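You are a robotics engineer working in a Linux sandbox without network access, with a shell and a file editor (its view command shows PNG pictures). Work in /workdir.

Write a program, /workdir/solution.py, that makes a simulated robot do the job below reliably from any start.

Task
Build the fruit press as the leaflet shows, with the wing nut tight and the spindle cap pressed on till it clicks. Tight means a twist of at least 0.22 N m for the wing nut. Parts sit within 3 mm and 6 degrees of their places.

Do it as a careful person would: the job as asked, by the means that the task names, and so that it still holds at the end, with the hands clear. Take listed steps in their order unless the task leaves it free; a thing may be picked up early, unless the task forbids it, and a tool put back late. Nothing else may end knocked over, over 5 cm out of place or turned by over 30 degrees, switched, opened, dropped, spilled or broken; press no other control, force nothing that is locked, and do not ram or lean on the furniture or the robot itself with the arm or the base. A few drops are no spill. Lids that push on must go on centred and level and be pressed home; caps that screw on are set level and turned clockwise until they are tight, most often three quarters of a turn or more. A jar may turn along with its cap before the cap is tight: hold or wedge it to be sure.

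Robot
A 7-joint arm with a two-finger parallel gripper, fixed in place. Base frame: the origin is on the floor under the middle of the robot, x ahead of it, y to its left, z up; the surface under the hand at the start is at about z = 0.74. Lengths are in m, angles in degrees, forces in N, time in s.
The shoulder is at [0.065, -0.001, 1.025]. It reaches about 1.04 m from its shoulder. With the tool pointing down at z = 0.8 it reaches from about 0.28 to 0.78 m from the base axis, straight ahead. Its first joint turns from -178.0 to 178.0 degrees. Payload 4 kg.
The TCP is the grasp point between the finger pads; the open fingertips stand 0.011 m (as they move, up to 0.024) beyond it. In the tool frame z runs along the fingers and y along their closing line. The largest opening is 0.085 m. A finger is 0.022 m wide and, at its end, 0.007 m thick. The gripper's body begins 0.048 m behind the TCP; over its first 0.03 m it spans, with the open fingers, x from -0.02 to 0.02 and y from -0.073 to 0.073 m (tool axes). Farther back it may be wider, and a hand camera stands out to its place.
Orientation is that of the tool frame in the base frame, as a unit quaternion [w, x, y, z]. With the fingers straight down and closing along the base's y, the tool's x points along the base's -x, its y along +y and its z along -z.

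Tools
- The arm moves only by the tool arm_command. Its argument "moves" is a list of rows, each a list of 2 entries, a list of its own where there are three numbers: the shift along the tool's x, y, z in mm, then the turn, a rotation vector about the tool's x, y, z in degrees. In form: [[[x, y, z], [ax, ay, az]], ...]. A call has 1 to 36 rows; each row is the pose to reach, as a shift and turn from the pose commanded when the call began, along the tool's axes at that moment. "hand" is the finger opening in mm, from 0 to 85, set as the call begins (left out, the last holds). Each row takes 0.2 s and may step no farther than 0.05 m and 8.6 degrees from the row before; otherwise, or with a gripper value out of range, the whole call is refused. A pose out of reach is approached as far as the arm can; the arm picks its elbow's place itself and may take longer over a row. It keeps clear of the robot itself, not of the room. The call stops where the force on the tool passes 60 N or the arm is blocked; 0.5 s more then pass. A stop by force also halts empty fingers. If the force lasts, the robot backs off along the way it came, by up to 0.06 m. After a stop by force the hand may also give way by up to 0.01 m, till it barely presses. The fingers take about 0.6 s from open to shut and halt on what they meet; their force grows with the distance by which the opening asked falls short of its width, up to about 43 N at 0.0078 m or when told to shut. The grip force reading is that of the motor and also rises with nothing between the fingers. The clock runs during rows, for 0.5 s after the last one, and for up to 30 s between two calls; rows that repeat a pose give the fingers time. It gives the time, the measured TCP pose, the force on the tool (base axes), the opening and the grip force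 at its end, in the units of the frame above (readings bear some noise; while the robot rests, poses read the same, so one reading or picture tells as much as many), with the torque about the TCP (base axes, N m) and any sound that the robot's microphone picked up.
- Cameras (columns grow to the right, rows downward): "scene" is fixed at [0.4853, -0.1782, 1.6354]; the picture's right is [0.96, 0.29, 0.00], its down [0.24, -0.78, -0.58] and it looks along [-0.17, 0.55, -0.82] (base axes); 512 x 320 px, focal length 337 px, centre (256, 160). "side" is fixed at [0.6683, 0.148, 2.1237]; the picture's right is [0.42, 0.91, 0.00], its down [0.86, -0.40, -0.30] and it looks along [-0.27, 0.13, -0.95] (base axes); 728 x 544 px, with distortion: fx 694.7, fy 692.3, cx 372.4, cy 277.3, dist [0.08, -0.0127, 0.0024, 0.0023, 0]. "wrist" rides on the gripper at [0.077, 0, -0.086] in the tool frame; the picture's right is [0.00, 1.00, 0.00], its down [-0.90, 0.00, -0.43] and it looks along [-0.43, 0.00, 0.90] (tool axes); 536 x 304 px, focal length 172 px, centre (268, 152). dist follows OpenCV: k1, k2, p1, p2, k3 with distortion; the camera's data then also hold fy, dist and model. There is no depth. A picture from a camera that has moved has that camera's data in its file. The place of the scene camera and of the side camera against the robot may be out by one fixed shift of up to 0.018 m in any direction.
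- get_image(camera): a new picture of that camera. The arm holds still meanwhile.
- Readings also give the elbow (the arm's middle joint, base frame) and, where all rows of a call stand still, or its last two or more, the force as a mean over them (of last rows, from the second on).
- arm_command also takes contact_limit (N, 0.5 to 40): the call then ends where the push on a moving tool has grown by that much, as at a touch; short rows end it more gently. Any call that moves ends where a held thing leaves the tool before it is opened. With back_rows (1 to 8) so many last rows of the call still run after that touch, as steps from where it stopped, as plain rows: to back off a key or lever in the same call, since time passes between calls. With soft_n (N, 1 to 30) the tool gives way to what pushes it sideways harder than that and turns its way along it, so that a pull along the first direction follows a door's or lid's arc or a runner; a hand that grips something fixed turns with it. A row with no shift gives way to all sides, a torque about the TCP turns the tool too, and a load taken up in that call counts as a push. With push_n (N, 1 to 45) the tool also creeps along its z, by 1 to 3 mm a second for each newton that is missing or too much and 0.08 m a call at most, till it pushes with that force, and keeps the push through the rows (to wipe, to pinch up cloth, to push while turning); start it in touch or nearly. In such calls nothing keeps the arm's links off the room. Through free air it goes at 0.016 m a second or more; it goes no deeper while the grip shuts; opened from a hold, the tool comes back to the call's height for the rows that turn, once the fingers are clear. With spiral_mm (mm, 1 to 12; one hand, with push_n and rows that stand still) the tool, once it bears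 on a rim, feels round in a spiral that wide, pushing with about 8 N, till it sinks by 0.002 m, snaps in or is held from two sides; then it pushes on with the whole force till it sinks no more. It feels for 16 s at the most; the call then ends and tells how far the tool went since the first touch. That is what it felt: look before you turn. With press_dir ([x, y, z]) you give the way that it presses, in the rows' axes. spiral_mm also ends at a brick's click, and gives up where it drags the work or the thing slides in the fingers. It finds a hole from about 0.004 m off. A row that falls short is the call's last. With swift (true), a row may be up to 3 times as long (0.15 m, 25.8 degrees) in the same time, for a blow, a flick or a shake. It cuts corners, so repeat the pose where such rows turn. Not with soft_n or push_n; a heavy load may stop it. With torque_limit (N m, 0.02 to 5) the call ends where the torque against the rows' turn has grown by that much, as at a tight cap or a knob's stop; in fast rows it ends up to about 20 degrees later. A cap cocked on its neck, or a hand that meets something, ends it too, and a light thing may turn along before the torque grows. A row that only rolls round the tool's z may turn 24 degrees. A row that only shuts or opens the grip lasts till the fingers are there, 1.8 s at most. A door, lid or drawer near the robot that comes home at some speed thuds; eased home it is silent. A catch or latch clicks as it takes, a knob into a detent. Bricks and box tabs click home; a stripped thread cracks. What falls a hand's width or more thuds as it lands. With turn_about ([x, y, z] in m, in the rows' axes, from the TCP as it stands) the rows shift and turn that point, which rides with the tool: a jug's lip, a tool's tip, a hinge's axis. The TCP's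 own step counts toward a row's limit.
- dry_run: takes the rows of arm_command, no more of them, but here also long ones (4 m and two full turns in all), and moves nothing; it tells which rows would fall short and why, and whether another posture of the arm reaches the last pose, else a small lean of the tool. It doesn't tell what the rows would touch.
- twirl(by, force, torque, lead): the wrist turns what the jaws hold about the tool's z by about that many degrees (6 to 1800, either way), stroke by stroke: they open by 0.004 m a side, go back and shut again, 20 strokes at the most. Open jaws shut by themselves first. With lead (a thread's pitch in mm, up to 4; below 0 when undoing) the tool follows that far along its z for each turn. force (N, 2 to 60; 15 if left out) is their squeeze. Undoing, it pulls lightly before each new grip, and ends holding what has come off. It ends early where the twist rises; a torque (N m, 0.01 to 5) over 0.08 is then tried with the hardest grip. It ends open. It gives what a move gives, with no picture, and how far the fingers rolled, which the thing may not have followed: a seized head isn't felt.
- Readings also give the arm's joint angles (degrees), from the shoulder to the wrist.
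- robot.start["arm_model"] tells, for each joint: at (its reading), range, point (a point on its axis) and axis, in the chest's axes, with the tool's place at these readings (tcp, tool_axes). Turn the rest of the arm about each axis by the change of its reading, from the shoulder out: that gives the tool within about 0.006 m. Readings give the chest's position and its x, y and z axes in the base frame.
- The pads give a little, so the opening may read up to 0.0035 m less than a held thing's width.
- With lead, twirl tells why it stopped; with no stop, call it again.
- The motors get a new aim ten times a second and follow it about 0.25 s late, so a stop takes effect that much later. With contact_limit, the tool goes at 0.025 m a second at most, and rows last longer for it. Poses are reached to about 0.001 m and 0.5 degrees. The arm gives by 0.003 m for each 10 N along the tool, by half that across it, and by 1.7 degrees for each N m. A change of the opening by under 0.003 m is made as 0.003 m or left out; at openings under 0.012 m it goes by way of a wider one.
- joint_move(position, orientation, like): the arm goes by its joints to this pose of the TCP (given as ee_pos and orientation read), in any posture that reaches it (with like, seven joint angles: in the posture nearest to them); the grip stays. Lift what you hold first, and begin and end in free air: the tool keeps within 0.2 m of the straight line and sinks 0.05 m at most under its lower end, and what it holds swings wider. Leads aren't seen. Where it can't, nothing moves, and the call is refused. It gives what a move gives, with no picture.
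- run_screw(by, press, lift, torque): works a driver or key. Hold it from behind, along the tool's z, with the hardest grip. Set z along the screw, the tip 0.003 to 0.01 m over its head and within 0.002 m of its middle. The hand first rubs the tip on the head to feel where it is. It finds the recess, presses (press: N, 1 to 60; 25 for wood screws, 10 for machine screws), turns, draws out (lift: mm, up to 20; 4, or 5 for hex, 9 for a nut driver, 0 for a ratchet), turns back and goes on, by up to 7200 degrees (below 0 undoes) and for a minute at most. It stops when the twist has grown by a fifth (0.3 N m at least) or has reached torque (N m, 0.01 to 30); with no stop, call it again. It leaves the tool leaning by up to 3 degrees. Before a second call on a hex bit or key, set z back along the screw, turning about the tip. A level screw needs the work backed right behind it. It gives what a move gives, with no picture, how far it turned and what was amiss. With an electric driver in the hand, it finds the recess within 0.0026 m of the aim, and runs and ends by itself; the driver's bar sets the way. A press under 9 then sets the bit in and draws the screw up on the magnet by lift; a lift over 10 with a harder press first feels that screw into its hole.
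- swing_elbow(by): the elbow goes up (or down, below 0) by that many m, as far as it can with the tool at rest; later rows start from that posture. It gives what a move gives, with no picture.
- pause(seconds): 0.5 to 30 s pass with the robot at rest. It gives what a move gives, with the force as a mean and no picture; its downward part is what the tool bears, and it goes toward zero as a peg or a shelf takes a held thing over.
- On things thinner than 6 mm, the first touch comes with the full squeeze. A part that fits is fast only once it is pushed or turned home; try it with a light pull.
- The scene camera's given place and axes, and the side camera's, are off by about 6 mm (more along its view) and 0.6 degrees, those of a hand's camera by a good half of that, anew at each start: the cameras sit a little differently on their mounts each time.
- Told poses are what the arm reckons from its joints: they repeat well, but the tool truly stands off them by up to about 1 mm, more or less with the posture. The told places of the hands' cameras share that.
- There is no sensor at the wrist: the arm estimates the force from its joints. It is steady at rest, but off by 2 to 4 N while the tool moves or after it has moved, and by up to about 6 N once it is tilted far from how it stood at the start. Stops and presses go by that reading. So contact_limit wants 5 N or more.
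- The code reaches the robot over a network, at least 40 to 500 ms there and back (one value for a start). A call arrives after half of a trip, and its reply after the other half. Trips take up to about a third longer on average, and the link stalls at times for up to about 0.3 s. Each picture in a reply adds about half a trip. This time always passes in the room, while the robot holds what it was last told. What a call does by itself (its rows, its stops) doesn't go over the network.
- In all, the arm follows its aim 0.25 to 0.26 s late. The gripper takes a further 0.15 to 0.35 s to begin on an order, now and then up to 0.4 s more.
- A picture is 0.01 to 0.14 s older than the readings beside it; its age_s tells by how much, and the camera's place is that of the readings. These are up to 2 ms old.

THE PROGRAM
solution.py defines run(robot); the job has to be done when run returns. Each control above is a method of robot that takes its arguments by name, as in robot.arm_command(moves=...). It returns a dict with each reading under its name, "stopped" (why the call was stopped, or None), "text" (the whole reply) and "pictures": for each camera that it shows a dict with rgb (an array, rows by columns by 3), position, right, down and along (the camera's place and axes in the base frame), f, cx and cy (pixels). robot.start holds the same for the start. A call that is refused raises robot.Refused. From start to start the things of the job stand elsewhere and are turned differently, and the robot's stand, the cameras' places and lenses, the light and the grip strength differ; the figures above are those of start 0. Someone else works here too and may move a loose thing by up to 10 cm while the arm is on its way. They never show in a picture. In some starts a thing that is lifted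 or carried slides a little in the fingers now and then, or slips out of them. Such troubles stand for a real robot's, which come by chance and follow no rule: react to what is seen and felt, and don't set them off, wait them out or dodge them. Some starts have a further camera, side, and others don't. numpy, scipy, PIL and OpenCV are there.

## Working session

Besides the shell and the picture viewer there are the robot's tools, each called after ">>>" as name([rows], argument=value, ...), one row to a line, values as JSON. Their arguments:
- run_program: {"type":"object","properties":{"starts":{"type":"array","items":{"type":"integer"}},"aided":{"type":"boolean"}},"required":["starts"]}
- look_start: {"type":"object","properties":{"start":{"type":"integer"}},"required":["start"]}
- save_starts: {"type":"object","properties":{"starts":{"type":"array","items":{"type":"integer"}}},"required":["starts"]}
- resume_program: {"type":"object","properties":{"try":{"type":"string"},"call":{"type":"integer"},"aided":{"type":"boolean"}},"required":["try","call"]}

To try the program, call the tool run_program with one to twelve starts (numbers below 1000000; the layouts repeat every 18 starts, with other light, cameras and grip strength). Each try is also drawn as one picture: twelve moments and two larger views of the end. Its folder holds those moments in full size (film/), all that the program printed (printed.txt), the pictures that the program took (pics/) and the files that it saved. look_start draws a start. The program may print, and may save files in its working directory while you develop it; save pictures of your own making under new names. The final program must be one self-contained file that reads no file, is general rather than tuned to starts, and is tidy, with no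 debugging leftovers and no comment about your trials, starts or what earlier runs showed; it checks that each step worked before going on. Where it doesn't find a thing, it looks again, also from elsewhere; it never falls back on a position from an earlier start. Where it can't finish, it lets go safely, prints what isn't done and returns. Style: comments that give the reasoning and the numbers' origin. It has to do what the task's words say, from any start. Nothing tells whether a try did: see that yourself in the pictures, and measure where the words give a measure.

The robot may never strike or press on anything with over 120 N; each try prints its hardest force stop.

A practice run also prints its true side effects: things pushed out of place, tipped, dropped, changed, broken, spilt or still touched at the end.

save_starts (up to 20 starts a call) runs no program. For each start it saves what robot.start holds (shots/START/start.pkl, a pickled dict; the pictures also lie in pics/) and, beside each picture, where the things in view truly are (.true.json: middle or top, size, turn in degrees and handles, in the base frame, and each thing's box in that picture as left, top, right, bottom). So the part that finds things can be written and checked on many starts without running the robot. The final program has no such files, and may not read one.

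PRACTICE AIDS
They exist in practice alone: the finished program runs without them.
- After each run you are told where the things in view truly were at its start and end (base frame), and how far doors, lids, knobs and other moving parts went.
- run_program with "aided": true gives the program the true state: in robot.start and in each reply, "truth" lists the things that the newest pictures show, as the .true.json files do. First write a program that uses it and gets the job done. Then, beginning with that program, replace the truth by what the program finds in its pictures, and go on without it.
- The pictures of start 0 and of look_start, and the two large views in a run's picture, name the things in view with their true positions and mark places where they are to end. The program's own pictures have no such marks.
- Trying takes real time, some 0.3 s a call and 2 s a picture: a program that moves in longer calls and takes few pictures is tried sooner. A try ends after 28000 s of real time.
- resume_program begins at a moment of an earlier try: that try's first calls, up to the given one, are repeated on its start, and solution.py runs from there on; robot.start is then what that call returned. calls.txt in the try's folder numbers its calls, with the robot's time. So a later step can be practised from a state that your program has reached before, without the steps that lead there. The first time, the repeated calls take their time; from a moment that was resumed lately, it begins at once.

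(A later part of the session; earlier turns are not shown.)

View /workdir/v/a.png

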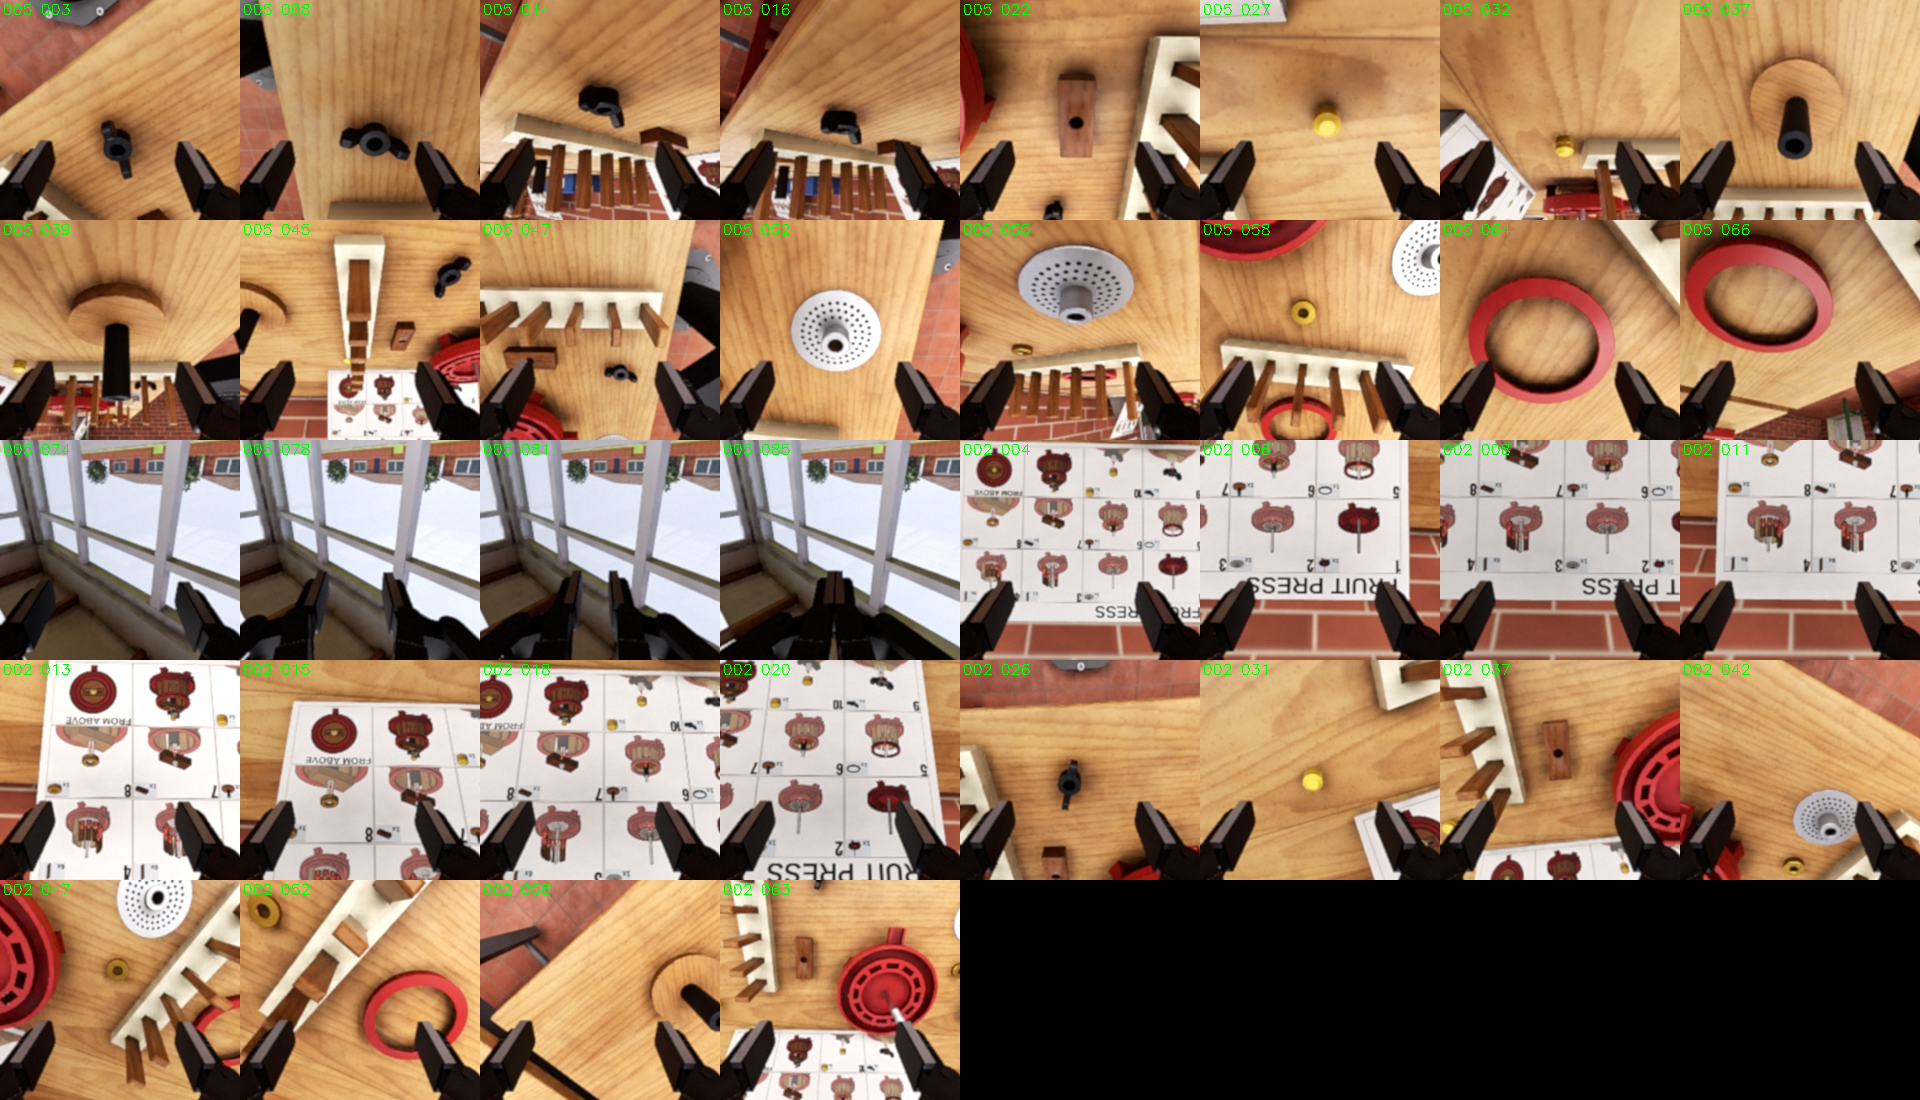

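```bash
cd /workdir; python3 -c "
import cv2,numpy as np,glob
def crop(f,cx,cy,w,g=0.7,rot=False):
    i=cv2.imread('runs/%s_wrist.png'%f)[cy-w:cy+w,cx-w:cx+w]; i=cv2.resize((255*(i/255.)**g).astype(np.uint8),(400,400),interpolation=cv2.INTER_CUBIC)
    return i[::-1,::-1] if rot else i
a='005_start0/pics/';b='002_start0/pics/'
ims=[crop(a+'003',148+117,40+148,40,.5),crop(a+'008',148+135,40+142,40,.5),crop(a+'014',148+122,40+105,30,.5,1),crop(a+'027',148+127,40+121,25,1),
crop(a+'032',148+125,40+146,20,1,1),crop(a+'045',148+118,40+75,60,1),crop(b+'052',148+90,40+80,60,1),crop(a+'047',148+95,40+100,50,1),
crop(b+'011',148+130,40+80,40,1,1),crop(b+'011',148+65,40+80,40,1,1),crop(b+'013',148+93,40+35,35,1,1),crop(b+'013',148+172,40+35,35,1,1)]
cv2.imwrite('v/a.png',np.vstack([np.hstack(ims[i:i+4]) for i in range(0,len(ims),4)]))
"
```

```text
(no output)
```

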